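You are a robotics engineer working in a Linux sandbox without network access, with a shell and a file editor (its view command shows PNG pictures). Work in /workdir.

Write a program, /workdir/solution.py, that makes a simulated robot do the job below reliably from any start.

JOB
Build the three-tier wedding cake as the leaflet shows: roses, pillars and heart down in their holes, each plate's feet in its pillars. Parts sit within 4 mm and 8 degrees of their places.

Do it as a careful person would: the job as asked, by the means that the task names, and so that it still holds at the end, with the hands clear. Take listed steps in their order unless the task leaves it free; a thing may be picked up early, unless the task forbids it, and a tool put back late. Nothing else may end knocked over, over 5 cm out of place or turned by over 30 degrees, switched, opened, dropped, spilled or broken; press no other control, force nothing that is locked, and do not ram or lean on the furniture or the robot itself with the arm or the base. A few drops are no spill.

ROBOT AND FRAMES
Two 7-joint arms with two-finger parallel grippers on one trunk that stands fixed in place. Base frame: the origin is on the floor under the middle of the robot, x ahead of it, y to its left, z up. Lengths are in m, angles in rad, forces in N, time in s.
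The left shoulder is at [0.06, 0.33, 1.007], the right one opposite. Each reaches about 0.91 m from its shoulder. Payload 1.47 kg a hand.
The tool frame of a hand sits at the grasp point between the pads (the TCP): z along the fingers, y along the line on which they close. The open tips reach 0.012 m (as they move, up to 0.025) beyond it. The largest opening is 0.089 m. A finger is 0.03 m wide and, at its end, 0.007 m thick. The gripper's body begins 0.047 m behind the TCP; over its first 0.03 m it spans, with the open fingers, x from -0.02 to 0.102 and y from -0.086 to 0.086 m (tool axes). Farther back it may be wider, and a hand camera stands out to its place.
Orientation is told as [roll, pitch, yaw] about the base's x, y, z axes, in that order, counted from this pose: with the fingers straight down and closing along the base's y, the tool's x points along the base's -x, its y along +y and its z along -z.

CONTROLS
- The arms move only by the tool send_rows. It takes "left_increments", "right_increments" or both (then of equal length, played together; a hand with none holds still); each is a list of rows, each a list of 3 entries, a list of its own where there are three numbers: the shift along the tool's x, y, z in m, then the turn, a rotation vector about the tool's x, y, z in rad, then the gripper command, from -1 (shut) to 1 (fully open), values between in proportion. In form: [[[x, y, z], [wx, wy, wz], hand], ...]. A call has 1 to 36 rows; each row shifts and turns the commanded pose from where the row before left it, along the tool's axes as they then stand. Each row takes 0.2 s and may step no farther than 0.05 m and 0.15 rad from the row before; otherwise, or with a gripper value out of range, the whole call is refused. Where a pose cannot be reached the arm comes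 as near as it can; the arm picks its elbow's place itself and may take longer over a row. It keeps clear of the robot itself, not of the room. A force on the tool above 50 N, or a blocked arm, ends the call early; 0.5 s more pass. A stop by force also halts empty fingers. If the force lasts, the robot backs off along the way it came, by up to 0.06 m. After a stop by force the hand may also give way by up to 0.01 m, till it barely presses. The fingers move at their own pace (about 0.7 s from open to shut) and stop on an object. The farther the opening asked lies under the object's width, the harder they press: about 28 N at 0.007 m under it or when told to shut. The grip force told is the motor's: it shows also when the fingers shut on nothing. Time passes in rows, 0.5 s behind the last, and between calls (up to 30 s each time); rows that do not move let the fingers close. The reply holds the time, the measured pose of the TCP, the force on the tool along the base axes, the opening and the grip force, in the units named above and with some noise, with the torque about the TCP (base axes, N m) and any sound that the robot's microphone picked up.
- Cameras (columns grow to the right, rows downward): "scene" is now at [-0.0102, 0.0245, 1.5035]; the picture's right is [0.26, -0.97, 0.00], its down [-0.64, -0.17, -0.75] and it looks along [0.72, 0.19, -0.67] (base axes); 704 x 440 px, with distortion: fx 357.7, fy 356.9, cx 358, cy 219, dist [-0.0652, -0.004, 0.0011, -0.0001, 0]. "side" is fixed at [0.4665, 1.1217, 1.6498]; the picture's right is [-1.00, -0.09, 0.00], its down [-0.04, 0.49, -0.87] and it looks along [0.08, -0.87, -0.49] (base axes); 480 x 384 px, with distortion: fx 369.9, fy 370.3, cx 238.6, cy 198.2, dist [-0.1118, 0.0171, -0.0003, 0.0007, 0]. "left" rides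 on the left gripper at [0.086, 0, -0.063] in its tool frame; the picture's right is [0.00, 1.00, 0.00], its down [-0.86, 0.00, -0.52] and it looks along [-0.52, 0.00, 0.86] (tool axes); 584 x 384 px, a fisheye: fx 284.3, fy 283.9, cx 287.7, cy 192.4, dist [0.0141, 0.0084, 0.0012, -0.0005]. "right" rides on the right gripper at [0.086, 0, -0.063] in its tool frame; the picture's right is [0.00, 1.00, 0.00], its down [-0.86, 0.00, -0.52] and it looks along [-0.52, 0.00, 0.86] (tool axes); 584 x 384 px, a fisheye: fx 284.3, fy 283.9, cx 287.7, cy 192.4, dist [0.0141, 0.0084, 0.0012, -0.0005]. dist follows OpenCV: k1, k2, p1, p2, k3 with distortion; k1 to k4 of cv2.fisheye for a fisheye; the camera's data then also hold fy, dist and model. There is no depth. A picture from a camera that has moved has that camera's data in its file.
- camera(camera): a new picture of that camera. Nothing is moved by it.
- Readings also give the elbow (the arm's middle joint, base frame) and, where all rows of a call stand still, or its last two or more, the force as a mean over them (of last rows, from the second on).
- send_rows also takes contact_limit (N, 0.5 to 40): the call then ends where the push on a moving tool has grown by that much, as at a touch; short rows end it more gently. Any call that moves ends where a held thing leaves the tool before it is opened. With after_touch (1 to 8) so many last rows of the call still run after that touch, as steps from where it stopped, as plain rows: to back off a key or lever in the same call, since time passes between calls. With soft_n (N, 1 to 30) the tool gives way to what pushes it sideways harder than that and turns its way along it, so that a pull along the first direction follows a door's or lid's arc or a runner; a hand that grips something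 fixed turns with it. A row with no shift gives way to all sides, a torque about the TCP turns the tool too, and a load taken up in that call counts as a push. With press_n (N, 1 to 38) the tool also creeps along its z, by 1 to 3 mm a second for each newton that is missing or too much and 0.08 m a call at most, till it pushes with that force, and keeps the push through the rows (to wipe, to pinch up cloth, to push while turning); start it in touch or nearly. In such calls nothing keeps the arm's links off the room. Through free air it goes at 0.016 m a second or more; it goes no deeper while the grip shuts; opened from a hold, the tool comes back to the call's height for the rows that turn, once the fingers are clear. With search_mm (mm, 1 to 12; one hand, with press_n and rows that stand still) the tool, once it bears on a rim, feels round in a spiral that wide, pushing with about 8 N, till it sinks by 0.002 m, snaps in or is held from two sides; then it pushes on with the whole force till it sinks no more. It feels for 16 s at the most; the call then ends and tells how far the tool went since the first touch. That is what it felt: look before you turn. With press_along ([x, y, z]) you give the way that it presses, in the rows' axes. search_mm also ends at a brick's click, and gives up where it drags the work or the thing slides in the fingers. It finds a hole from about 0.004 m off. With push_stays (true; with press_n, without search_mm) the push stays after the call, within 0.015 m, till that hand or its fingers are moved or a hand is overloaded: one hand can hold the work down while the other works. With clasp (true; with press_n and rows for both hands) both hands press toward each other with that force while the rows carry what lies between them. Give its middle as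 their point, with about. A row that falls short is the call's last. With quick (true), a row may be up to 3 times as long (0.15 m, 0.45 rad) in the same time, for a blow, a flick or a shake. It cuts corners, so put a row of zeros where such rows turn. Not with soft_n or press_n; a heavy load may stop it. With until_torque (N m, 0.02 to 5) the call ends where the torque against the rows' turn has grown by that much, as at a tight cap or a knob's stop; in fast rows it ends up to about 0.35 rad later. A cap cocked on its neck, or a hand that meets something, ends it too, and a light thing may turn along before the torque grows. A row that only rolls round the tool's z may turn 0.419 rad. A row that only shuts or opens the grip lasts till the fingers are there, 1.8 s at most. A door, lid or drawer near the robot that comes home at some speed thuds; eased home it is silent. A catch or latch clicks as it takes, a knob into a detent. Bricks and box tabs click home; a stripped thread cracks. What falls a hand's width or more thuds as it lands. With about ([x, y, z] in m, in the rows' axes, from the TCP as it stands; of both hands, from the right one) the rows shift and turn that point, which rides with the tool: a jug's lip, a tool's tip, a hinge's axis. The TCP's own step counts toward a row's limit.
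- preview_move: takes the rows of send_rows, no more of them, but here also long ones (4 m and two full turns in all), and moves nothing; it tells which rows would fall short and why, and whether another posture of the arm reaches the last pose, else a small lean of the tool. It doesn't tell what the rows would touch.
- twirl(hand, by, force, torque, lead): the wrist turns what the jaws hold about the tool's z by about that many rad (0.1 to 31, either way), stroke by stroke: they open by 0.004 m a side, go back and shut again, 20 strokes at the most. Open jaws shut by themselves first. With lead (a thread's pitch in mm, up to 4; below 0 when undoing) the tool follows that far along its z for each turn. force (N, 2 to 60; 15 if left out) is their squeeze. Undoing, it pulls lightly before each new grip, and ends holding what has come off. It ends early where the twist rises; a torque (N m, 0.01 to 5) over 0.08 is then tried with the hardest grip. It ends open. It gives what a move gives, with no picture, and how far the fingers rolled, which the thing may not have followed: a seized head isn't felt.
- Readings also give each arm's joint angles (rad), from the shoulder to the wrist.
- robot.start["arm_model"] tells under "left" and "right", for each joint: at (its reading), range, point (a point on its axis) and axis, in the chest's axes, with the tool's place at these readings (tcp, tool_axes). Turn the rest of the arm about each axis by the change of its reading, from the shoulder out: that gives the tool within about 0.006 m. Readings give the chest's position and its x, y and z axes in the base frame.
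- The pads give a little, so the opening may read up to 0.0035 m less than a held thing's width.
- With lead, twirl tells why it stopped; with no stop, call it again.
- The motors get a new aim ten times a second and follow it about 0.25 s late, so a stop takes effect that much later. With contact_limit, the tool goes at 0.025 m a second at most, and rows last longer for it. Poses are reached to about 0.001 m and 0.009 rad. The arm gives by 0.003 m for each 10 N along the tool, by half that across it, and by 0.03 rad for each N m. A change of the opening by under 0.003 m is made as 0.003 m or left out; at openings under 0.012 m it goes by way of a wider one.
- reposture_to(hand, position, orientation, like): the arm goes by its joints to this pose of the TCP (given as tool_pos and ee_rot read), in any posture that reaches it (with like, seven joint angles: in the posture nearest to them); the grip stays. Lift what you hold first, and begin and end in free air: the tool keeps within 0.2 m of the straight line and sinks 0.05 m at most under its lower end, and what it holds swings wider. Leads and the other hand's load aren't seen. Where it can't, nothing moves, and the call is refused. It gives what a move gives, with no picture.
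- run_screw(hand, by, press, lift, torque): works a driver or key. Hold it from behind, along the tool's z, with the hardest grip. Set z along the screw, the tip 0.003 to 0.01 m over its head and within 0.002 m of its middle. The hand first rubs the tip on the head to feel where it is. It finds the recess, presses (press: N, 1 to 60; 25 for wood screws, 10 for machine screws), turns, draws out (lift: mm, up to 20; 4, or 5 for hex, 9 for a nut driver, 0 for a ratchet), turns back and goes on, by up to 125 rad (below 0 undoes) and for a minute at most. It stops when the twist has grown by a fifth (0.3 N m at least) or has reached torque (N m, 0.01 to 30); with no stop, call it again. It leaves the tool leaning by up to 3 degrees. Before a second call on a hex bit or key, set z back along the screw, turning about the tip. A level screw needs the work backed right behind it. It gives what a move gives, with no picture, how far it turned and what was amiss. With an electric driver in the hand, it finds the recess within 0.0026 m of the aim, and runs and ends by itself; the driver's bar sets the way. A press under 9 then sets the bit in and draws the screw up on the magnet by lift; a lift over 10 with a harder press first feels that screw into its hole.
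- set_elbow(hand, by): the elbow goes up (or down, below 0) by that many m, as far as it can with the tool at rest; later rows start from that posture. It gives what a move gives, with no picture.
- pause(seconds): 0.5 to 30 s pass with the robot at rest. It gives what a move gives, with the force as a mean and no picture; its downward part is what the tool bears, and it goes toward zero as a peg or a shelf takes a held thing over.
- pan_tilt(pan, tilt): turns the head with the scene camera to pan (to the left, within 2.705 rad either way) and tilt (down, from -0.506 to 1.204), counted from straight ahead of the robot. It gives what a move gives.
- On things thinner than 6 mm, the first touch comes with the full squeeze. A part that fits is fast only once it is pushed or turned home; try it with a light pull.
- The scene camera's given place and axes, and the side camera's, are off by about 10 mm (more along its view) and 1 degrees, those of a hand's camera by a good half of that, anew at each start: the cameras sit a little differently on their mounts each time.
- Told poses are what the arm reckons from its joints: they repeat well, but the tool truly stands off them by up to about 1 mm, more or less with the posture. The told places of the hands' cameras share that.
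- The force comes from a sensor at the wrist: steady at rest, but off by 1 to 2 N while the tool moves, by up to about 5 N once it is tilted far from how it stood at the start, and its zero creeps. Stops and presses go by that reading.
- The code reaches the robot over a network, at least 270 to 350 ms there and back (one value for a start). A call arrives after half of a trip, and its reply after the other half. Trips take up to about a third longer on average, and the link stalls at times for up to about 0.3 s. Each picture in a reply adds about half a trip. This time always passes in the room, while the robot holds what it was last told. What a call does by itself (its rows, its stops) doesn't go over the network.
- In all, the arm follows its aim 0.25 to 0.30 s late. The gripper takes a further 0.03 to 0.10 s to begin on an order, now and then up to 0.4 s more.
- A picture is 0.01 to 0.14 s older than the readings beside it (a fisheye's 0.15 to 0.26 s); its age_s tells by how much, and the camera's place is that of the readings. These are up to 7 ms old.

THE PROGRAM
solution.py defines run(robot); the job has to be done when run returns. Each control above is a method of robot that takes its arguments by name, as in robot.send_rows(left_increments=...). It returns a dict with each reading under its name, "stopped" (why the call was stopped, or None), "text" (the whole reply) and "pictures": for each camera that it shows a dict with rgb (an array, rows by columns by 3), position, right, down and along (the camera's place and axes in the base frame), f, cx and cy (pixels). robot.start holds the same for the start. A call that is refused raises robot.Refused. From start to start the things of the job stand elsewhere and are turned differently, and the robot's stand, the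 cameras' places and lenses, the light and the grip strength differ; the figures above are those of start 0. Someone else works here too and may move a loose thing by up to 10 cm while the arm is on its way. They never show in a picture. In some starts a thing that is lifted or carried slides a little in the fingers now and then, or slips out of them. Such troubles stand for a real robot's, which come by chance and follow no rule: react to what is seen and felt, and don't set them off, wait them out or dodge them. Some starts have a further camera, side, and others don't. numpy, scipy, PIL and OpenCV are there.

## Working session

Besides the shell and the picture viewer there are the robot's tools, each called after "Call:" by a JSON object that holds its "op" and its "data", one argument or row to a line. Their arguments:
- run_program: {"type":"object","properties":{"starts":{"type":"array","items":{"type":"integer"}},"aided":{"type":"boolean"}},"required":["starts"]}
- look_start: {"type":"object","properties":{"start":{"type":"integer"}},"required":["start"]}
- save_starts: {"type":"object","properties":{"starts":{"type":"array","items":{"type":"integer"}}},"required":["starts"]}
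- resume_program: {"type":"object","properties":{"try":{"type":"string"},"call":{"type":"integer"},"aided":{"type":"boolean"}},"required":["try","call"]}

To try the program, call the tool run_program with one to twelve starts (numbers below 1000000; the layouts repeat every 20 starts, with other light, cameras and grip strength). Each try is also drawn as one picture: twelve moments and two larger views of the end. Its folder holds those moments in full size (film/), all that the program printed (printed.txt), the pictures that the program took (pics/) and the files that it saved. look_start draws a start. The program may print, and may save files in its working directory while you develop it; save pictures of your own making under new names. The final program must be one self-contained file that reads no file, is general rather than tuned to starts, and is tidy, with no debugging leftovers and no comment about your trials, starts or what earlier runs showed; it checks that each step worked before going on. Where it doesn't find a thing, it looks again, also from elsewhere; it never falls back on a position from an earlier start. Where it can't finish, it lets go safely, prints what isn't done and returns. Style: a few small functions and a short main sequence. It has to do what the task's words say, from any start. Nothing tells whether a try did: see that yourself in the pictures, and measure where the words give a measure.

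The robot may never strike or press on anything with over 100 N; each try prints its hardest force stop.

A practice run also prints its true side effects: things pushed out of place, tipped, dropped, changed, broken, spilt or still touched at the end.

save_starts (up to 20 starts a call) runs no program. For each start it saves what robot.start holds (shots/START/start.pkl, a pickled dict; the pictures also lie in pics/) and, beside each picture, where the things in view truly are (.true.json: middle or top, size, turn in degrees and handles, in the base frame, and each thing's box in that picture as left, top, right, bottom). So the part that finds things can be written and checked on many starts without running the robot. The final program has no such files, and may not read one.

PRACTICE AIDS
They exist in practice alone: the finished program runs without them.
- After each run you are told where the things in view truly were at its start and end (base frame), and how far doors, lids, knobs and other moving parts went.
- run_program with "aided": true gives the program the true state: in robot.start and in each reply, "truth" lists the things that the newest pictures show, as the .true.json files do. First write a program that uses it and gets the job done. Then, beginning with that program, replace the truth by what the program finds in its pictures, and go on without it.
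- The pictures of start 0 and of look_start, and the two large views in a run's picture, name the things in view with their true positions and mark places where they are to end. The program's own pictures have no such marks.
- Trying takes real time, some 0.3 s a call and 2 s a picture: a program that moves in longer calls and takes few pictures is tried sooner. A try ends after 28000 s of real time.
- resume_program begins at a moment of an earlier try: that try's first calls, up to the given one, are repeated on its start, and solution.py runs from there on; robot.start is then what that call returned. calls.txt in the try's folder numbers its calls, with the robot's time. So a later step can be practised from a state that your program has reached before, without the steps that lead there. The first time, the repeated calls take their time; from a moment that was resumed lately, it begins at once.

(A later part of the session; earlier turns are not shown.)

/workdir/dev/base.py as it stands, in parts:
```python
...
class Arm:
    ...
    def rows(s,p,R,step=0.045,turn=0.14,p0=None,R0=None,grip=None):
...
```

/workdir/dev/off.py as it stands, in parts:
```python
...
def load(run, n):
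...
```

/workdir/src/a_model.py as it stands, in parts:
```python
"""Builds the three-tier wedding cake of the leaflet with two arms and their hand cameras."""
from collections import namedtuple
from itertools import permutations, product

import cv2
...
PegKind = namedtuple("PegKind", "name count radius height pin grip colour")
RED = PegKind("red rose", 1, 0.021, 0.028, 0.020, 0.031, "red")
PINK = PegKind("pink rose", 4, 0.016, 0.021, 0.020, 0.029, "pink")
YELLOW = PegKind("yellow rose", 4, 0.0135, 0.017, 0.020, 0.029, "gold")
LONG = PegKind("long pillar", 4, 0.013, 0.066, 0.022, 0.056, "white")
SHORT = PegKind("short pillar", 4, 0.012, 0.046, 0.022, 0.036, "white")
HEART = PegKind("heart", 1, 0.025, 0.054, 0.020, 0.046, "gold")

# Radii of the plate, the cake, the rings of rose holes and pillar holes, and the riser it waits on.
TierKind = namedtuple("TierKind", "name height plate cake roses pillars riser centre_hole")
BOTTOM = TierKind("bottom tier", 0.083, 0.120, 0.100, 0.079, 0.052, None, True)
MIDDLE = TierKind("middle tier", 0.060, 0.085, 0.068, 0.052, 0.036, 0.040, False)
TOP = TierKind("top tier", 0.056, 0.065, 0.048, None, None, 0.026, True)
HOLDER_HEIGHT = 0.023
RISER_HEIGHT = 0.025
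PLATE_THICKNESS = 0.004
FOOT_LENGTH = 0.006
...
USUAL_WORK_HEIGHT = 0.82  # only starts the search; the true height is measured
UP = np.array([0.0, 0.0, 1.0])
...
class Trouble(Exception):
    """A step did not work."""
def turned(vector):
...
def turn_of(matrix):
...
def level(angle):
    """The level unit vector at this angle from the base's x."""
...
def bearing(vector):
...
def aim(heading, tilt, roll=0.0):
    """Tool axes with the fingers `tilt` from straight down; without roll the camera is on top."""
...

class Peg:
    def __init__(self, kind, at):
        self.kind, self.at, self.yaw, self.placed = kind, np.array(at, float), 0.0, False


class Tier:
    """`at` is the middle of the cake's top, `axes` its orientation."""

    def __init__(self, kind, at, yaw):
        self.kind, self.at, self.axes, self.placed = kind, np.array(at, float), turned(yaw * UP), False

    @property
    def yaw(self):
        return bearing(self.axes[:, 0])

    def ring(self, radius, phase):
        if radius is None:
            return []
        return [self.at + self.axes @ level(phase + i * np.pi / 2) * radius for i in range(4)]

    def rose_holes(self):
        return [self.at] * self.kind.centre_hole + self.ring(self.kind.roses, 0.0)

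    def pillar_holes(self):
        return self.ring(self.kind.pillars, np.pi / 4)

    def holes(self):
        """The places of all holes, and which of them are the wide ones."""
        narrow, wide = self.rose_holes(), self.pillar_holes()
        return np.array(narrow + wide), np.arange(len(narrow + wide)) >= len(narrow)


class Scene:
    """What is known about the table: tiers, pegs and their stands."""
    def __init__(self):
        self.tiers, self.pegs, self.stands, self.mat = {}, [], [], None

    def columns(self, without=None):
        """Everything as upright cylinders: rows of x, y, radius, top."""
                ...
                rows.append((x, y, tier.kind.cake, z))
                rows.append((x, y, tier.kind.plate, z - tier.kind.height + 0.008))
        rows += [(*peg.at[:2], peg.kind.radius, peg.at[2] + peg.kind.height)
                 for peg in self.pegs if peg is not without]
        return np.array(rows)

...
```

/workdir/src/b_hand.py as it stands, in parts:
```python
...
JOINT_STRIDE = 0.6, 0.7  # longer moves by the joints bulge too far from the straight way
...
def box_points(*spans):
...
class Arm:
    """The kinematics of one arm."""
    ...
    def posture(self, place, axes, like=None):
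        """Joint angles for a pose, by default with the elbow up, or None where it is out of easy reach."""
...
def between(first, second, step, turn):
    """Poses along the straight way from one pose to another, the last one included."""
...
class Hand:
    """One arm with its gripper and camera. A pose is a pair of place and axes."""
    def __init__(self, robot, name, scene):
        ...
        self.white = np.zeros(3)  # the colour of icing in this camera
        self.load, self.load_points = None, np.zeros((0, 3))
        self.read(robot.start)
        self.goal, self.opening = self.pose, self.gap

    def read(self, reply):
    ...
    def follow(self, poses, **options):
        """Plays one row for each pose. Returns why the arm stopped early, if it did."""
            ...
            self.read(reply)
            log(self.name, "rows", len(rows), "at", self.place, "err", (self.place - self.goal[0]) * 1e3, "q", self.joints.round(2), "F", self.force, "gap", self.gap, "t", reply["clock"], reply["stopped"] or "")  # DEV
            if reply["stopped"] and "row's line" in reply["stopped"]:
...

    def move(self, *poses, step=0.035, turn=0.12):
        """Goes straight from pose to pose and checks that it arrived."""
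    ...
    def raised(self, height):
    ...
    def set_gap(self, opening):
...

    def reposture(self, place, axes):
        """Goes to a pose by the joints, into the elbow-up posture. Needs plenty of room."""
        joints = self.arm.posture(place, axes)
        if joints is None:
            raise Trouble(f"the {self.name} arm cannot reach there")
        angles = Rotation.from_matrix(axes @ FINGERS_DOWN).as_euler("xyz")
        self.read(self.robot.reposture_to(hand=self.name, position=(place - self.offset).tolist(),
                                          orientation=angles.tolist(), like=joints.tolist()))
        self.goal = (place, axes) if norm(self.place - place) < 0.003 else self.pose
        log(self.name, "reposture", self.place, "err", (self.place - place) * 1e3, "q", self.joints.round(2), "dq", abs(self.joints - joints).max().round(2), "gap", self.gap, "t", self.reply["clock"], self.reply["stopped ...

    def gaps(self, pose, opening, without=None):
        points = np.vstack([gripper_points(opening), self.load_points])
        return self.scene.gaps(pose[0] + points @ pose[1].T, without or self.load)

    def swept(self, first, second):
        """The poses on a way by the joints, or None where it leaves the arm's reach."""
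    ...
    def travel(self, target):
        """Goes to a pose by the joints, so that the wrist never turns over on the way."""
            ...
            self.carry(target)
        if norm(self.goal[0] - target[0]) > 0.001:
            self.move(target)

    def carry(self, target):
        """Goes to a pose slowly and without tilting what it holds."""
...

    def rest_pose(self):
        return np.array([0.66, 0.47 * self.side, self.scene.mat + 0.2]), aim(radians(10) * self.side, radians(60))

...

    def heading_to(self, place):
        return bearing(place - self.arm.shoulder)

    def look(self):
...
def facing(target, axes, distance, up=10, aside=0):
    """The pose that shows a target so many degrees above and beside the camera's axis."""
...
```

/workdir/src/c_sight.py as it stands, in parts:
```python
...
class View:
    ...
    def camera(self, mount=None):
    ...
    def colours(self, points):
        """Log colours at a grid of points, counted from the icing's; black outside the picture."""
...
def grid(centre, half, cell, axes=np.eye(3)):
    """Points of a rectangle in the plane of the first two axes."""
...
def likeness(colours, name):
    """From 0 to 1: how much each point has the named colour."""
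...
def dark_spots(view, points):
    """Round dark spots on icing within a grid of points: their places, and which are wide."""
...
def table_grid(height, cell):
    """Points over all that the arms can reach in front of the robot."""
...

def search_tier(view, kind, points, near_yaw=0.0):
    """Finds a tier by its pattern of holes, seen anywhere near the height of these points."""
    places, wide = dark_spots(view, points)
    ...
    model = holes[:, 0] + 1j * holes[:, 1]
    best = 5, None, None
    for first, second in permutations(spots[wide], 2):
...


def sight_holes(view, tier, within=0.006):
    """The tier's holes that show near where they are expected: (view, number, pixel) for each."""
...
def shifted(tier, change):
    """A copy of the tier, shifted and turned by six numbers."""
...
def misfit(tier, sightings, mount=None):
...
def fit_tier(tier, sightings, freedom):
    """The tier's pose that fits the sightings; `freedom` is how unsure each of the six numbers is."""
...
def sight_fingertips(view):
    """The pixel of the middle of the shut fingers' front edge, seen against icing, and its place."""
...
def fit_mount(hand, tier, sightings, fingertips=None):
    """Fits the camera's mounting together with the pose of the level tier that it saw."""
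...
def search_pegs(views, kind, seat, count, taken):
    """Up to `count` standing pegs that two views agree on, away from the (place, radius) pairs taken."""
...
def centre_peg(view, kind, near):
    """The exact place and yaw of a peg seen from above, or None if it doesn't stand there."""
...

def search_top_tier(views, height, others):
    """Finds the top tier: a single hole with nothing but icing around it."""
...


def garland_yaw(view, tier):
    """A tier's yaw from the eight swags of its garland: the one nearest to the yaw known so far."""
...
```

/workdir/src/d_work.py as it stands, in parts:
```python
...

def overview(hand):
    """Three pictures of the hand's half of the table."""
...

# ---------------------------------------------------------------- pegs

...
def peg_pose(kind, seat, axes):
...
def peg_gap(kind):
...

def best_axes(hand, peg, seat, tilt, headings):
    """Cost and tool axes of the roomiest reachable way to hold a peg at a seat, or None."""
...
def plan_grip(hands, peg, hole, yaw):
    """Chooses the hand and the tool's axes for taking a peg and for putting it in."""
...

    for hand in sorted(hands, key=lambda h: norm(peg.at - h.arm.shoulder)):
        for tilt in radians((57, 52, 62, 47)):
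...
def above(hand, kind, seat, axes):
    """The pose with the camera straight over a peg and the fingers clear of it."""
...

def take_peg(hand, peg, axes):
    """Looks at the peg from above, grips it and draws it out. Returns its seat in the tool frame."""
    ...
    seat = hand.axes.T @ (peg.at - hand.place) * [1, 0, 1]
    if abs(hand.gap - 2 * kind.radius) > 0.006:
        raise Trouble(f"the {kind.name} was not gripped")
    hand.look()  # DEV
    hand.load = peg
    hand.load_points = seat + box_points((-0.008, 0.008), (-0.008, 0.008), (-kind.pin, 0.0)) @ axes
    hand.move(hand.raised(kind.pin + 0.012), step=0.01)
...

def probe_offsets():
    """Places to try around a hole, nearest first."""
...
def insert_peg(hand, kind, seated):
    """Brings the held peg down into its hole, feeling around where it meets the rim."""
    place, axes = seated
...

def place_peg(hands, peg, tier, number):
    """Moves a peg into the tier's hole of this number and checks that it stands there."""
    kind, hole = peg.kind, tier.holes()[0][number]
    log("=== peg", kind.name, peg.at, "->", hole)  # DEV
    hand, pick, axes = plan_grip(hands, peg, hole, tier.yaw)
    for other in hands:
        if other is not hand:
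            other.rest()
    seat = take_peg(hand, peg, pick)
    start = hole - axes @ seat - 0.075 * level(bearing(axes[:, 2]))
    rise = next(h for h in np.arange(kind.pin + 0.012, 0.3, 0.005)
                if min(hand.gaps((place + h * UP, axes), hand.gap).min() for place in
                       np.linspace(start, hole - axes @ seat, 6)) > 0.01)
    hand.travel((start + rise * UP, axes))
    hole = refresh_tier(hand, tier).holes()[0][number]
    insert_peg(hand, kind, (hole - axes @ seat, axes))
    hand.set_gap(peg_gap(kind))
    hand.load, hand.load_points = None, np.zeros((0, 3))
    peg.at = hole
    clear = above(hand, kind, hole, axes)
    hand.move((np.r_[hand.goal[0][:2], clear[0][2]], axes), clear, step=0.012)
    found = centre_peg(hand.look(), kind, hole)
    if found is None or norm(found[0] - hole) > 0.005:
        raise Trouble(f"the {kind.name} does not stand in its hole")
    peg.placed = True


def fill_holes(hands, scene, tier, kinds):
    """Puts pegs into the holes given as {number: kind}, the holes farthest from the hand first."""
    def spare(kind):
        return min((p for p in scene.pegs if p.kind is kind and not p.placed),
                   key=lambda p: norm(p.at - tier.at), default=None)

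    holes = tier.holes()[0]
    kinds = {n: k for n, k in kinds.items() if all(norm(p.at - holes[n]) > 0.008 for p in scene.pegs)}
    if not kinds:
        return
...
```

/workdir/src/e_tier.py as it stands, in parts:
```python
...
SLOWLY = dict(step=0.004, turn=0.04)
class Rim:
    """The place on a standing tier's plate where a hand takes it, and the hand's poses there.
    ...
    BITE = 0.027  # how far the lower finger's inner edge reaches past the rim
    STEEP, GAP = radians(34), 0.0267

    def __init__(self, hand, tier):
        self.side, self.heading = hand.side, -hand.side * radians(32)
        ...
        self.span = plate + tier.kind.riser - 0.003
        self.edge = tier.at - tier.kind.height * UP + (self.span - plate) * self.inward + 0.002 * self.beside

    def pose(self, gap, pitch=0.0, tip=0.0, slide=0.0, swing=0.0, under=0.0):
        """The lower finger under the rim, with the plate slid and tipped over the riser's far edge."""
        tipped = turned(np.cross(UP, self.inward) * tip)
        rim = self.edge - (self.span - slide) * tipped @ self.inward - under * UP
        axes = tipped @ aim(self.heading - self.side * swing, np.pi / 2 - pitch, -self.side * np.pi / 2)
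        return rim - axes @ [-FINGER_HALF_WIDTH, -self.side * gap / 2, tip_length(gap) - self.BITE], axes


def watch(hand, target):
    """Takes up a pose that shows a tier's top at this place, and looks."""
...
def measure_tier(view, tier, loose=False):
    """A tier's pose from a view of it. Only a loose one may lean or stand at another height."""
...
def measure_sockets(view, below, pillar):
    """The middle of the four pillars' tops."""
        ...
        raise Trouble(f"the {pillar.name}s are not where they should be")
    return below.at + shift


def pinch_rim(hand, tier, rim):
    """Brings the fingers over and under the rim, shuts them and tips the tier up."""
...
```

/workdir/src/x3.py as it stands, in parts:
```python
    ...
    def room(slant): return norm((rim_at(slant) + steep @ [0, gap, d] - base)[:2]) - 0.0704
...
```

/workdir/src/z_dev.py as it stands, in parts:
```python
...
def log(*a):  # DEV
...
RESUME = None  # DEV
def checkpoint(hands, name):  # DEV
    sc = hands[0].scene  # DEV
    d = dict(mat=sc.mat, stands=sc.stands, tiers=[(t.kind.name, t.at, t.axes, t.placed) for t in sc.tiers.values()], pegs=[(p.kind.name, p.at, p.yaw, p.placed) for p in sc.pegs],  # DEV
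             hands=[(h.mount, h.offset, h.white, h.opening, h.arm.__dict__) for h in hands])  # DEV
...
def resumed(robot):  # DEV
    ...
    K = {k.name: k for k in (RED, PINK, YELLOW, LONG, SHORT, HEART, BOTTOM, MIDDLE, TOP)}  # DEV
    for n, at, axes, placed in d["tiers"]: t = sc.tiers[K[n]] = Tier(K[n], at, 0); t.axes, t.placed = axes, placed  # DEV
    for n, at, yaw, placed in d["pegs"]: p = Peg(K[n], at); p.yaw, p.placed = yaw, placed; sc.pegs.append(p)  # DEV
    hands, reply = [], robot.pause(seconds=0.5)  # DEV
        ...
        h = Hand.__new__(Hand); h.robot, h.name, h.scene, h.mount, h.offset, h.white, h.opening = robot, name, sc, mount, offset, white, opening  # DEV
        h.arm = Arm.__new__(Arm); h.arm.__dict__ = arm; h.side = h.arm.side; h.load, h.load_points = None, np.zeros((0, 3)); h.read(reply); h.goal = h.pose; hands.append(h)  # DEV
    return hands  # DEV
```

```bash
cd /workdir; cp -r src dev/src_025; cat > /tmp/ed5.py <<'EOF'
def cut(s, a, b): return s[s.index(a):s.index(b)]
# ---- model
p='src/a_model.py'; s=open(p).read()
s=s.replace("from collections import namedtuple\nfrom itertools import permutations, product","from collections import namedtuple\nfrom contextlib import suppress\nfrom itertools import combinations, permutations, product")
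s=s.replace('''HEART = PegKind("heart", 1, 0.025, 0.054, 0.020, 0.046, "gold")
''','''HEART = PegKind("heart", 1, 0.025, 0.054, 0.020, 0.046, "gold")
PEG_KINDS = RED, PINK, YELLOW, HEART, LONG, SHORT
''')
s=s.replace(cut(s,"class Peg:","    @property"),'''class Peg:
    """A peg that waits in its holder."""

    def __init__(self, kind, at):
        self.kind, self.at, self.yaw = kind, np.array(at, float), 0.0


class Tier:
    """`at` is the middle of the cake's top, `axes` its orientation, `pegs` what is in which hole."""

    def __init__(self, kind, at, yaw):
        self.kind, self.at, self.axes = kind, np.array(at, float), turned(yaw * UP)
        self.pegs, self.placed = {}, kind is BOTTOM

    def settle(self, seen):
        """Takes over the place and the yaw of a measured copy."""
        self.at, self.axes = seen.at, turned(seen.yaw * UP)

''')
s=s.replace("self.tiers, self.pegs, self.stands, self.mat = {}, [], [], None","self.tiers, self.pegs, self.stands = {}, [], []\n        self.mat = USUAL_WORK_HEIGHT - BOTTOM.height")
s=s.replace('''                rows.append((x, y, tier.kind.plate, z - tier.kind.height + 0.008))
''','''                rows.append((x, y, tier.kind.plate, z - tier.kind.height + 0.008))
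                holes = tier.holes()[0]
                rows += [(*holes[number][:2], kind.radius, z + kind.height) for number, kind in tier.pegs.items()]
''')
open(p,'w').write(s)

# ---- hand
p='src/b_hand.py'; s=open(p).read()
s=s.replace('''        self.load, self.load_points = None, np.zeros((0, 3))
''','''        self.calibrated = False
        self.load, self.load_points = None, np.zeros((0, 3))
''')
s=s.replace('''    def reposture(self, place, axes):
        """Goes to a pose by the joints, into the elbow-up posture. Needs plenty of room."""
        joints = self.arm.posture(place, axes)
        if joints is None:
            raise Trouble(f"the {self.name} arm cannot reach there")
''','''    def release(self, opening):
        self.load, self.load_points = None, np.zeros((0, 3))
        self.set_gap(opening)

    def reposture(self, place, axes):
        """Goes to a pose by the joints, into the elbow-up posture."""
        joints = self.arm.posture(place, axes)
        if joints is None:
            raise Trouble(f"the {self.name} arm cannot reach there")
''')
s=s.replace('''self.reply["stopped"] or "")  # DEV

    def gaps''','''self.reply["stopped"] or "")  # DEV
        if reply["stopped"]:
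            raise Trouble(f"the {self.name} arm was stopped ({reply['stopped']})")

    def gaps''')
s=s.replace('''        self.read(self.robot.reposture_to(hand=self.name, position=(place - self.offset).tolist(),
                                          orientation=angles.tolist(), like=joints.tolist()))
''','''        reply = self.robot.reposture_to(hand=self.name, position=(place - self.offset).tolist(),
                                        orientation=angles.tolist(), like=joints.tolist())
        self.read(reply)
''')
s=s.replace('''        if norm(self.goal[0] - target[0]) > 0.001:
            self.move(target)
''','''        self.move(target)  # even where nothing is left to go, this lets the arm stop swaying
''')
s=s.replace(cut(s,"    def rest_pose(self):","    def heading_to"),'''    def unfold(self):
        """Shuts the fingers and rolls the wrist to the middle of its range: the camera comes to the front."""
        self.set_gap(0.0)
        self.move((self.goal[0], turned(-self.joints[6] * self.arm.axes[6]) @ self.goal[1]))

    def rest(self, back_out=0.0):
        """Goes to its own side of the table, clear of everything."""
        place = np.array([0.66, 0.47 * self.side, self.scene.mat + 0.2])
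        if norm(self.place - place) > 0.02:
            if back_out:
                self.move((self.goal[0] - back_out * self.axes[:, 2], self.goal[1]), step=0.01)
            self.travel((place, aim(radians(10) * self.side, radians(60))))

''')
s=s.replace('''"gap", self.gap, "t", reply["clock"], reply["stopped"] or "")''','''"gap", self.gap, "t", reply["clock"], "G", reply[self.name + "_grasp_force"], reply["stopped"] or "")''')
open(p,'w').write(s)

# ---- sight
p='src/c_sight.py'; s=open(p).read()
s=s.replace('''def search_tier(view, kind, points, near_yaw=0.0):
    """Finds a tier by its pattern of holes, seen anywhere near the height of these points."""''','''def search_tier(view, kind, points, near_yaw=0.0, needed=6):
    """Finds a tier by so many holes of its pattern, seen anywhere near the height of these points."""''')
s=s.replace("best = 5, None, None","best = needed - 1, None, None")
s=s.replace(cut(s,"def search_top_tier","def garland_yaw"),'''def lone_holes(view, height):
    """The narrow holes at this height that have nothing but icing around them."""
    places, wide = dark_spots(view, table_grid(height, 0.001))
    for place in places[~wide]:
        points = grid(place, 0.036, 0.001)
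        around = abs(norm(points - place, axis=-1) - 0.023) < 0.013
        if (likeness(view.colours(points), "white")[around] > 0.3).mean() > 0.97:
            yield place


def search_top_tier(views, height, others):
    """Finds the top tier by its single hole, which two views have to agree on."""
    found = [place for view in views for place in lone_holes(view, height)
             if all(norm((place - other.at)[:2]) > other.kind.cake + 0.02 for other in others)]
    pair = min(combinations(found, 2), key=lambda pair: norm(pair[0] - pair[1]), default=None)
    if pair is None or norm(pair[0] - pair[1]) > 0.005:
        return None
    return Tier(TOP, np.mean(pair, axis=0), others[0].yaw)


''')
open(p,'w').write(s)

# ---- work
p='src/d_work.py'; s=open(p).read()
s=s.replace(cut(s,"def overview","# ---------------------------------------------------------------- pegs"),'''def overview(hand, attempt):
    """Three pictures of the hand's half of the table, from other places at each attempt."""
    views, shift = [], (0.0, 0.0, 0.0) if attempt == 0 else 0.035 * level(2.4 * attempt) + 0.02 * UP
    for x, y, heading in ((0.60, 0.42, 0), (0.58, 0.29, 0), (0.57, 0.15, -10)):
        place = np.array([x, y * hand.side, USUAL_WORK_HEIGHT + 0.15]) + shift
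        hand.travel((place, aim(radians(heading) * hand.side, radians(57))))
        views.append(hand.look())
    return views


def first_found(findings, name):
    found = next(filter(None, findings), None)
    if found is None:
        raise Trouble(f"the {name} was not found")
    return found


def circle_tier(hand, tier):
    """Pictures of the bottom tier from several sides; the last shows the fingertips against its icing."""
    heading = hand.heading_to(tier.at)
    poses = [facing(tier.at, aim(heading, radians(tilt), radians(roll) * hand.side), distance, up, aside * hand.side)
             for tilt, roll, distance, up, aside in ((55, 0, 0.27, 8, 28), (60, 35, 0.23, 8, 0), (60, -35, 0.23, 8, 0),
                                                     (75, 0, 0.26, 0, 0), (55, 0, 0.27, 8, -28))]
    poses.append(facing(tier.at - 0.035 * tier.axes[:, 0], aim(tier.yaw, radians(60)), 0.19, up=-8))
    hand.travel(poses[0])
    views = [hand.look()]
    for pose in poses[1:]:
        hand.move(pose)
        views.append(hand.look())
    hand.move(hand.raised(0.04))
    return views


def calibrate(hand, views):
    """Learns the camera's mounting and the arm's offset from the bottom tier's holes and the fingertips."""
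    scene, points = hand.scene, table_grid(USUAL_WORK_HEIGHT, 0.001)
    tier = first_found((search_tier(view, BOTTOM, points) for view in views[::-1]), BOTTOM.name)
    views = views + circle_tier(hand, tier)
    hand.white += np.median(views[-1].colours(grid(tier.at + 0.03 * tier.axes[:, 0], 0.03, 0.002)), axis=(0, 1))
    seen = [(view, search_tier(view, BOTTOM, grid(tier.at, 0.14, 0.001), tier.yaw)) for view in views]
    sightings = [s for view, rough in seen if rough for s in sight_holes(view, rough)]
    if len(sightings) < 25:
        raise Trouble(f"the {hand.name} camera could not be calibrated")
    tier = fit_mount(hand, tier, sightings)
    sightings = [s for view in views for s in sight_holes(view, tier, 0.003)]
    tier = fit_mount(hand, tier, sightings, (views[-1], *sight_fingertips(views[-1])))
    bottom = scene.tiers.setdefault(BOTTOM, tier)
    log(hand.name, "bottom", tier.at, np.degrees(tier.yaw), "offset", (bottom.at - tier.at) * 1e3)  # DEV
    if norm(bottom.at - tier.at) > 0.006:
        bottom.settle(tier)  # it was moved since the other hand saw it
    hand.offset, hand.calibrated = bottom.at - tier.at, True
    hand.goal, scene.mat = (hand.goal[0] + hand.offset, hand.goal[1]), bottom.at[2] - BOTTOM.height


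def find_tiers(views, scene):
    """Finds the tiers that still stand on the table."""
    bottom, riser_top = scene.tiers[BOTTOM], scene.mat + RISER_HEIGHT
    empty = min(6, len(bottom.holes()[0]) - len(bottom.pegs))
    if empty > 2:
        points = table_grid(bottom.at[2], 0.001)
        seen = next(filter(None, (search_tier(view, BOTTOM, points, bottom.yaw, empty) for view in views[::-1])), bottom)
        if norm((seen.at - bottom.at)[:2]) > 0.005 and abs(seen.at[2] - bottom.at[2]) < 0.01:
            bottom.settle(Tier(BOTTOM, np.r_[seen.at[:2], bottom.at[2]], seen.yaw))
    if not scene.is_placed(MIDDLE):
        points = table_grid(riser_top + MIDDLE.height, 0.001)
        scene.tiers[MIDDLE] = first_found((search_tier(view, MIDDLE, points, bottom.yaw) for view in views), MIDDLE.name)
        scene.tiers[MIDDLE].at[2] = riser_top + MIDDLE.height
    if not scene.is_placed(TOP):
        others = [bottom, scene.tiers[MIDDLE]]
        scene.tiers[TOP] = first_found([search_top_tier(views, riser_top + TOP.height, others)], TOP.name)
    scene.stands += [(*tier.at[:2], 0.035, riser_top) for tier in scene.tiers.values() if not tier.placed]
    log("tiers", *[t.at for t in scene.tiers.values()])  # DEV


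def find_pegs(views, scene):
    """Finds the pegs that still stand in their holders."""
    seat, scene.pegs = scene.mat + HOLDER_HEIGHT, []
    for kind in PEG_KINDS:
        taken = [(t.at, t.kind.cake) for t in scene.tiers.values()] + [(p.at, p.kind.radius) for p in scene.pegs]
        scene.pegs += search_pegs(views, kind, seat, scene.left_over(kind), taken)
    scene.stands += [(*peg.at[:2], 0.038, seat) for peg in scene.pegs]


def survey(hands, scene, attempt):
    """Looks over the table with both hands and finds all that is not yet built in."""
    views = []
    for hand in hands:
        hand.set_gap(0.0)
        views += overview(hand, attempt)
        if not hand.calibrated:
            calibrate(hand, views[-3:])
        hand.rest()
    find_tiers(views, scene)
    find_pegs(views, scene)


''')
s=s[:s.index("def take_peg")]+'''def look_for_peg(hand, kind, near, axes):
    """The place and yaw of a peg seen from above, at a second look from higher up if need be."""
    place, _ = above(hand, kind, near, axes)
    for rise in (0.0, 0.025):
        if norm(place + rise * UP - hand.goal[0]) > 0.002:
            hand.move((np.r_[hand.goal[0][:2], place[2] + rise], axes), (place + rise * UP, axes), step=0.012)
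        found = centre_peg(hand.look(), kind, near)
        if found:
            return found
    raise Trouble(f"the {kind.name} does not stand where it should")


def holds(hand, kind):
    return abs(hand.gap - 2 * kind.radius) < 0.006


def take_peg(hand, peg, axes):
    """Looks at the peg from above, grips it and draws it out. Returns its seat in the tool frame."""
    kind = peg.kind
    hand.travel(above(hand, kind, peg.at, axes))
    hand.set_gap(peg_gap(kind))
    peg.at, peg.yaw = look_for_peg(hand, kind, peg.at, axes)
    axes = axes if kind is not HEART else turned((peg.yaw - bearing(axes[:, 2])) * UP) @ axes
    place, _ = peg_pose(kind, peg.at, axes)
    hand.move((np.r_[place[:2], hand.goal[0][2] - 0.005], axes), (place, axes), step=0.012)
    hand.set_gap(0.0)
    if not holds(hand, kind):
        raise Trouble(f"the {kind.name} was not gripped")
    hand.look()  # DEV
    seat = hand.axes.T @ (peg.at - hand.place) * [1, 0, 1]
    hand.load = peg
    hand.load_points = seat + box_points((-0.008, 0.008), (-0.008, 0.008), (-kind.pin, 0.0)) @ axes
    hand.move(hand.raised(kind.pin + 0.012), step=0.01)
    return seat


def sight_hole(hand, tier, number, seat, axes):
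    """Brings the held peg before a hole of the tier and returns where that hole is seen."""
    seated = tier.holes()[0][number] - axes @ seat
    start = seated - 0.075 * level(bearing(axes[:, 2]))
    rise = next(rise for rise in np.arange(hand.load.kind.pin + 0.012, 0.5, 0.005) if all(
        hand.gaps((place + rise * UP, axes), hand.gap).min() > 0.01 for place in np.linspace(start, seated, 6)))
    hand.travel((start + rise * UP, axes))
    sightings = [s for s in sight_holes(hand.look(), tier) if s[1] not in tier.pegs]
    if not sightings:
        raise Trouble(f"the {tier.kind.name}'s holes are not where they were")
    seen = fit_tier(tier, sightings, np.array([0.005, 0.005, 0.0005, 1e-4, 1e-4, 0.01]))
    log("refresh", len(sightings), (seen.at - tier.at) * 1e3, np.degrees(seen.yaw), misfit(seen, sightings).round(1))  # DEV
    return seen.holes()[0][number]


'''+cut(s,"def probe_offsets","def place_peg").replace('''        if abs(hand.gap - 2 * kind.radius) > 0.006:
            raise Trouble(f"the {kind.name} slipped out of the fingers")
        if short < kind.pin / 2:
            return
''','''        if not holds(hand, kind):
            raise Trouble(f"the {kind.name} slipped out of the fingers")
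        if short < kind.pin / 2:
            hand.release(peg_gap(kind))
            return
''').replace('"""Brings the held peg down into its hole, feeling around where it meets the rim."""','"""Brings the held peg down into its hole, feeling around where it meets the rim, and lets go."""')+'''def place_peg(hands, peg, tier, number):
    """Moves a peg into the tier's hole of this number, or else back into its holder."""
    kind = peg.kind
    log("=== peg", kind.name, peg.at, "->", tier.holes()[0][number])  # DEV
    hand, pick, put = plan_grip(hands, peg, tier.holes()[0][number], tier.yaw)
    hands[hand is hands[0]].rest()
    seat = take_peg(hand, peg, pick)
    try:
        hole = sight_hole(hand, tier, number, seat, put)
        insert_peg(hand, kind, (hole - put @ seat, put))
    except Trouble:
        if holds(hand, kind):
            hand.travel((peg.at - pick @ seat + (kind.pin + 0.012) * UP, pick))
            insert_peg(hand, kind, (peg.at - pick @ seat, pick))
        raise
    hand.scene.pegs.remove(peg)
    if norm(look_for_peg(hand, kind, hole, put)[0] - hole) > 0.006:
        raise Trouble(f"the {kind.name} does not stand in its hole")
    tier.pegs[number] = kind


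def fill_holes(hands, tier, kinds):
    """Puts pegs into the holes given as {number: kind}, the holes farthest from the hand first."""
    def spare(kind):
        pegs = [peg for peg in hands[0].scene.pegs if peg.kind is kind]
        return first_found(sorted(pegs, key=lambda peg: norm(peg.at - tier.at)), kind.name)

    def distance(number):
        return norm(tier.holes()[0][number] - nearer_first(hands, spare(kinds[number]).at)[0].arm.shoulder)

    for number in sorted(kinds.keys() - tier.pegs.keys(), key=distance, reverse=True):
        place_peg(hands, spare(kinds[number]), tier, number)
    checkpoint(hands, kinds[max(kinds)].name)  # DEV


'''
s=s.replace("for hand in sorted(hands, key=lambda h: norm(peg.at - h.arm.shoulder)):","for hand in nearer_first(hands, peg.at):")
s=s.replace('''def best_axes(''','''def nearer_first(hands, place):
    return sorted(hands, key=lambda hand: norm(place - hand.arm.shoulder))


def best_axes(''')
open(p,'w').write(s)
p='src/a_model.py'; s=open(p).read()
s=s.replace('''    def columns(self, without=None):''','''    def is_placed(self, kind):
        return kind in self.tiers and self.tiers[kind].placed

    def left_over(self, kind):
        """How many pegs of this kind are not in the cake yet."""
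        return kind.count - sum(list(tier.pegs.values()).count(kind) for tier in self.tiers.values())

    def columns(self, without=None):''')
open(p,'w').write(s)

# ---- tiers
p='src/e_tier.py'; s=open(p).read()
s=s.replace('''    STEEP, GAP = radians(34), 0.0267
''','''    STEEP, GAP = radians(34), 0.0267
    LEAN = radians(16.5)  # of a tier that rests on its riser's edge and the mat
''')
s=s.replace('''0.002 * self.beside

    def pose(self, gap, pitch=0.0, tip=0.0, slide=0.0, swing=0.0, under=0.0):
        """The lower finger under the rim, with the plate slid and tipped over the riser's far edge."""
        tipped = turned(np.cross(UP, self.inward) * tip)
        rim = self.edge - (self.span - slide) * tipped @ self.inward - under * UP
        axes = tipped @ aim(self.heading - self.side * swing, np.pi / 2 - pitch, -self.side * np.pi / 2)
''','''0.002 * self.beside
        self.tipped = np.arcsin(0.026 / self.span)
        self.leaning = self.span - 2 * plate + RISER_HEIGHT / np.sin(self.LEAN)
        self.slide = self.push = self.swing = 0.0  # of the plate, and of the fingers on the plate

    def pose(self, gap=PLATE_THICKNESS, pitch=0.0, tip=0.0, under=0.0):
        """The lower finger under the rim, with the plate tipped over the riser's far edge."""
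        tipped = turned(np.cross(UP, self.inward) * tip)
        rim = self.edge - (self.span - self.slide - self.push) * tipped @ self.inward - under * UP
        axes = tipped @ aim(self.heading - self.side * self.swing, np.pi / 2 - pitch, -self.side * np.pi / 2)
''')
s=s.replace("    return below.at + shift\n","    return below.at + shift\n")
s=s[:s.index("def pinch_rim")]+'''def pinch_rim(hand, rim):
    """Brings the fingers over and under the rim, shuts them and tips the tier up."""
    place, axes = rim.pose(rim.GAP, rim.STEEP, under=0.0015)
    outside = place - 0.027 * rim.beside
    hand.set_gap(rim.GAP)
    hand.travel((outside + 0.1 * UP, axes))
    hand.move((outside, axes), step=0.015)
    hand.move((place, axes), step=0.003)
    hand.look()  # DEV
    hand.set_gap(0.0)
    hand.move(rim.pose(tip=rim.tipped), **SLOWLY)


def slide_tier(hand, rim, lean):
    """Slides the tipped tier over its riser's edge till it leans on the mat, or back again."""
    for part, tip in ((0.5, radians(15)), (1.0, rim.LEAN) if lean else (0.0, rim.tipped)):
        rim.slide = part * rim.leaning
        hand.move(rim.pose(tip=tip), **SLOWLY)


def deepen_bite(hand, rim):
    """Takes the leaning tier's rim again over its whole width, till a trial lift leaves it firm."""
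    for push in (0.008, 0.011, 0.014):
        poses = []
        for rim.push, rim.swing in np.linspace((rim.push, rim.swing), (push, radians(12)), 4):
            poses.append(rim.pose(0.012, radians(3), rim.LEAN, under=0.0025))
        hand.opening = 0.012
        hand.move(*poses, step=0.002, turn=0.025)
        hand.opening = 0.0
        hand.move(rim.pose(tip=rim.LEAN))
        hand.move(rim.pose(tip=radians(9), under=-0.02), **SLOWLY)
        log("NOTE bite", push, hand.gap) if push > 0.008 or hand.gap > 0.0042 else None  # DEV
        if hand.gap < 0.0044:
            return
        hand.move(rim.pose(tip=rim.LEAN), **SLOWLY)


def lift_tier(hand, tier, rim):
    """Lifts the pinched tier level. Returns where it is likely to be then."""
    if tier.kind is MIDDLE:
        slide_tier(hand, rim, lean=True)
        deepen_bite(hand, rim)
    hand.move(rim.pose(under=-0.05), **SLOWLY)
    if not 0.002 < hand.gap < 0.0052:
        hand.look()  # DEV
        hand.move(rim.pose(tip=rim.LEAN if rim.slide else rim.tipped), **SLOWLY)
        raise Trouble(f"the {tier.kind.name} is not held firmly")
    lifted = Tier(tier.kind, tier.at + (rim.slide + rim.push + 0.008) * rim.inward + 0.05 * UP,
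                  tier.yaw + hand.side * radians(6))
    radius, height = tier.kind.plate, tier.kind.height
    outline = box_points((-radius, radius), (-radius, radius), (-height - FOOT_LENGTH, -height))
    outline = lifted.at + outline[norm(outline[:, :2], axis=1) < radius + 0.005]
    hand.load, hand.load_points = tier, (outline - hand.place) @ hand.axes
    return lifted


def put_back(hand, rim):
    """Stands the tier on its riser again and draws the fingers out."""
    if hand.load:
        hand.carry(rim.pose(under=-0.05))
        hand.move(rim.pose(tip=rim.LEAN if rim.slide else rim.tipped), **SLOWLY)
    if rim.slide:
        rim.push = 0.004
        slide_tier(hand, rim, lean=False)
    hand.release(rim.GAP)
    hand.move(rim.pose(rim.GAP, rim.STEEP), **SLOWLY)
    hand.move((hand.goal[0] - 0.03 * rim.inward, hand.goal[1]), step=0.006)


def bringing(hand, tier, goal, shift):
    """The hand's pose that brings the tier it holds to a goal, shifted by so much."""
    turn = goal.axes @ tier.axes.T
    return goal.at + shift - turn @ (tier.at - hand.goal[0]), turn @ hand.goal[1]


def seat_tier(hand, helper, lifted, goal):
    """Lowers the held tier's feet into the sockets, steered by the other hand's camera, and lets go."""
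    shift = 0.022 * UP
    hand.carry(bringing(hand, lifted, goal, shift))
    for offset in probe_offsets()[:7]:
        for rise in (0.012, 0.009):
            seen = measure_tier(helper.look(), shifted(goal, np.r_[shift, 0, 0, 0]), loose=True)
            log("  held", (hand.axes.T @ (seen.at - hand.place) * 1e3).round(1))  # DEV
            hand.look() if rise > 0.01 else None  # DEV
            shift = offset + rise * UP
            hand.move(bringing(hand, seen, goal, shift), step=0.004, turn=0.02)
        hovering, down = hand.goal, hand.raised(-0.012)
        hand.follow(between(hovering, down, 0.001, 1), contact_limit=4)
        log("tier down", (hand.place - down[0] - 0.003 * UP) * 1e3)  # DEV
        if hand.place[2] - down[0][2] < 0.0045:
            hand.set_gap(0.014)
            seen = measure_tier(helper.look(), goal, loose=True)
            log("tier error", (seen.at - goal.at) * 1e3)  # DEV
            if norm(seen.at - goal.at) < 0.0035 and norm(turn_of(seen.axes @ goal.axes.T)[:2]) < radians(1.5):
                return seen
            hand.set_gap(0.0)
        hand.move(hovering, **SLOWLY)
    raise Trouble(f"the {goal.kind.name}'s feet did not go into the pillars")


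def place_tier(hands, tier, below, pillar):
    """Stands a tier on the pillars of the one below, or else back on its riser."""
    if tier.placed:
        return
    log("=== tier", tier.kind.name)  # DEV
    hand, helper = nearer_first(hands, tier.at)
    tier.settle(measure_tier(watch(hand, tier.at), tier))
    view = watch(helper, below.at + (pillar.height + tier.kind.height - 0.005) * UP)
    goal = Tier(tier.kind, measure_sockets(view, below, pillar) + tier.kind.height * UP, below.yaw)
    rim = Rim(hand, tier)
    pinch_rim(hand, rim)
    try:
        seen = seat_tier(hand, helper, lift_tier(hand, tier, rim), goal)
    except Trouble:
        put_back(hand, rim)
        raise
    tier.settle(seen)
    tier.at[2], tier.placed = goal.at[2], True
    hand.release(0.014)
    outward = level(bearing(hand.place - tier.at))
    hand.move((hand.goal[0] + 0.05 * outward, hand.goal[1]), step=0.008)
    if norm(measure_tier(helper.look(), tier, loose=True).at - tier.at) > 0.004:
        raise Trouble(f"the {tier.kind.name} shifted as the hand left it")
    checkpoint(hands, tier.kind.name)  # DEV


# ---------------------------------------------------------------- the job

ATTEMPTS = 6


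def build(hands, scene):
    """The leaflet's steps in their order. Steps that are done already are passed over."""
    bottom, middle, top = (scene.tiers[kind] for kind in (BOTTOM, MIDDLE, TOP))
    fill_holes(hands, bottom, {0: RED, 1: PINK, 2: PINK, 3: PINK, 4: PINK})
    fill_holes(hands, bottom, dict.fromkeys(range(5, 9), LONG))
    place_tier(hands, middle, bottom, LONG)
    fill_holes(hands, middle, dict.fromkeys(range(4), YELLOW))
    fill_holes(hands, middle, dict.fromkeys(range(4, 8), SHORT))
    place_tier(hands, top, middle, SHORT)
    fill_holes(hands, top, {0: HEART})


def withdraw(robot, hands):
    """Opens the fingers a little and takes both hands away."""
    for hand in hands:
        with suppress(Trouble, robot.Refused):
            hand.release(max(hand.opening, hand.gap + 0.01))
            hand.rest(back_out=0.04)


def report(scene):
    undone = [f"{scene.left_over(kind)} x {kind.name}" for kind in PEG_KINDS if scene.left_over(kind)]
    undone += [kind.name for kind in (MIDDLE, TOP) if not scene.is_placed(kind)]
    print("Not in place: " + ", ".join(undone) if undone else "The cake is built.")


def run(robot):
    scene = Scene()
    hands = resumed(robot) if RESUME else [Hand(robot, name, scene) for name in ("left", "right")]
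    scene = hands[0].scene
    for attempt in range(ATTEMPTS):
        try:
            for hand in hands:
                if not hand.calibrated and attempt == 0: hand.unfold()
            if attempt or not RESUME: survey(hands, scene, attempt)
            build(hands, scene)
            break
        except (Trouble, robot.Refused) as trouble:
            print("Trouble:", trouble)
            log("TROUBLE", trouble)  # DEV
            for hand in hands: hand.look()  # DEV
            robot.camera(camera="scene")  # DEV
        finally:
            withdraw(robot, hands)
    report(scene)


'''
open(p,'w').write(s)
p='src/z_dev.py'; s=open(p).read()
s=s.replace("tiers=[(t.kind.name, t.at, t.axes, t.placed) for t in sc.tiers.values()], pegs=[(p.kind.name, p.at, p.yaw, p.placed) for p in sc.pegs]","tiers=[(t.kind.name, t.at, t.axes, t.placed, {n: k.name for n, k in t.pegs.items()}) for t in sc.tiers.values()], pegs=[(p.kind.name, p.at, p.yaw) for p in sc.pegs]")
s=s.replace("for n, at, axes, placed in d[\"tiers\"]: t = sc.tiers[K[n]] = Tier(K[n], at, 0); t.axes, t.placed = axes, placed","for n, at, axes, placed, pegs in d[\"tiers\"]: t = sc.tiers[K[n]] = Tier(K[n], at, 0); t.axes, t.placed, t.pegs = axes, placed, {i: K[k] for i, k in pegs.items()}")
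s=s.replace("for n, at, yaw, placed in d[\"pegs\"]: p = Peg(K[n], at); p.yaw, p.placed = yaw, placed; sc.pegs.append(p)","for n, at, yaw in d[\"pegs\"]: p = Peg(K[n], at); p.yaw = yaw; sc.pegs.append(p)")
s=s.replace("h.arm = Arm.__new__(Arm);","h.calibrated = True; h.arm = Arm.__new__(Arm);")
open(p,'w').write(s)
EOF
python /tmp/ed5.py && ./mk.sh && python -m pyflakes solution.py 2>&1 | head; cat > dev/t.py <<'EOF'
import sys,re,glob,pickle,types; sys.path.insert(0,'/workdir/dev')
from off import *
from solution import *
np.set_printoptions(precision=3,suppress=True,linewidth=200)
S.log=lambda *a:None
for d in sorted(glob.glob('/workdir/runs/025_start*')):
    run=d.split('/')[-1]
    if run.endswith('30'): continue
    L,R=load(run,55).hand,load(run,20).hand
    views=[]
    for n in (1,2,3,10,11,12):
        v=load(run,n); h=L if n<5 else R; v.hand.white,v.hand.mount,v.hand.offset=h.white,h.mount,h.offset; views.append(v)
    st=pickle.load(open(d+'/state_pink_rose.pkl','rb')) if os.path.exists(d+'/state_pink_rose.pkl') else None
    sc=Scene(); sc.mat=st['mat']; sc.tiers[BOTTOM]=Tier(BOTTOM,st['tiers'][0][1],bearing(st['tiers'][0][2][:,0]))
    b=sc.tiers[BOTTOM].at.copy(); find_tiers(views,sc)
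    print(run,norm(b-sc.tiers[BOTTOM].at),sc.tiers[TOP].at,sum(norm(p-sc.tiers[TOP].at)<0.005 for v in views for p in lone_holes(v,sc.tiers[TOP].at[2])))
# unfolding
for n in range(20):
    robot=types.SimpleNamespace(start=pickle.load(open(f'/workdir/shots/{n}/start.pkl','rb'))); out=[]
    for name in ('left','right'):
        h=Hand(robot,name,Scene()); a=(h.goal[0],turned(-h.joints[6]*h.arm.axes[6])@h.goal[1]); h.joints[6]=0
        b=(np.array([0.6,0.42*h.side,0.97]),aim(0,radians(57))); sw=h.swept(a,b)
        out.append('%s head %.0f n %d low %.3f'%(name[0],np.degrees(bearing(a[1][:,0])),len(between(a,b,*JOINT_STRIDE)),min(p[0][2] for p in sw) if sw else np.nan))
    if n<8: print(n,out)
EOF
sed -i '1s/import sys,/import os,sys,/' dev/t.py; python dev/t.py
```

```text
1240 solution.py
python3.13: No module named pyflakes
025_start20 0.0 [ 0.837 -0.205  0.821] 5
025_start21 0.0 [ 0.831 -0.23   0.82 ] 4
025_start22 0.0 [ 0.851 -0.208  0.82 ] 4
025_start26 0.0 [ 0.839 -0.228  0.819] 4
025_start27 0.0 [ 0.848 -0.207  0.82 ] 4
025_start28 0.0 [ 0.836 -0.213  0.819] 5
025_start29 0.0 [ 0.835 -0.233  0.819] 4
025_start31 0.0 [ 0.836 -0.208  0.819] 5
025_start32 0.0 [ 0.834 -0.219  0.819] 5
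025_start33 0.0 [ 0.844 -0.23   0.818] 5
025_start34 0.0 [ 0.831 -0.219  0.82 ] 5
0 ['l head 47 n 2 low 0.970', 'r head 41 n 2 low 0.970']
1 ['l head -27 n 2 low 0.970', 'r head -45 n 2 low 0.970']
2 ['l head 47 n 2 low 0.970', 'r head -44 n 2 low 0.970']
3 ['l head -24 n 2 low 0.970', 'r head 41 n 2 low 0.970']
4 ['l head -28 n 2 low 0.970', 'r head -44 n 2 low 0.970']
5 ['l head 45 n 2 low 0.970', 'r head 41 n 2 low 0.970']
6 ['l head 45 n 2 low 0.970', 'r head 39 n 2 low 0.970']
7 ['l head -23 n 2 low 0.970', 'r head -44 n 2 low 0.970']
```

```bash
cd /workdir; ls; wc -l src/*.py solution.py; cat mk.sh
```

```text
dev
mk.sh
pics
runs
shots
solution.py
src
start0
   149 src/a_model.py
   244 src/b_hand.py
   297 src/c_sight.py
   275 src/d_work.py
   249 src/e_tier.py
    67 src/x1.py
    45 src/x2.py
    85 src/x3.py
    85 src/x4.py
    13 src/x5.py
    26 src/z_dev.py
  1240 solution.py
  2775 total
#!/bin/bash
# mk.sh [final|extra.py]
cd /workdir/src
if [ "$1" = final ]; then cat [a-y]_*.py | grep -v '# DEV$' > ../solution.py; else cat [a-z]_*.py $1 > ../solution.py; fi
cd ..; python -c "import solution"; wc -l solution.py
```

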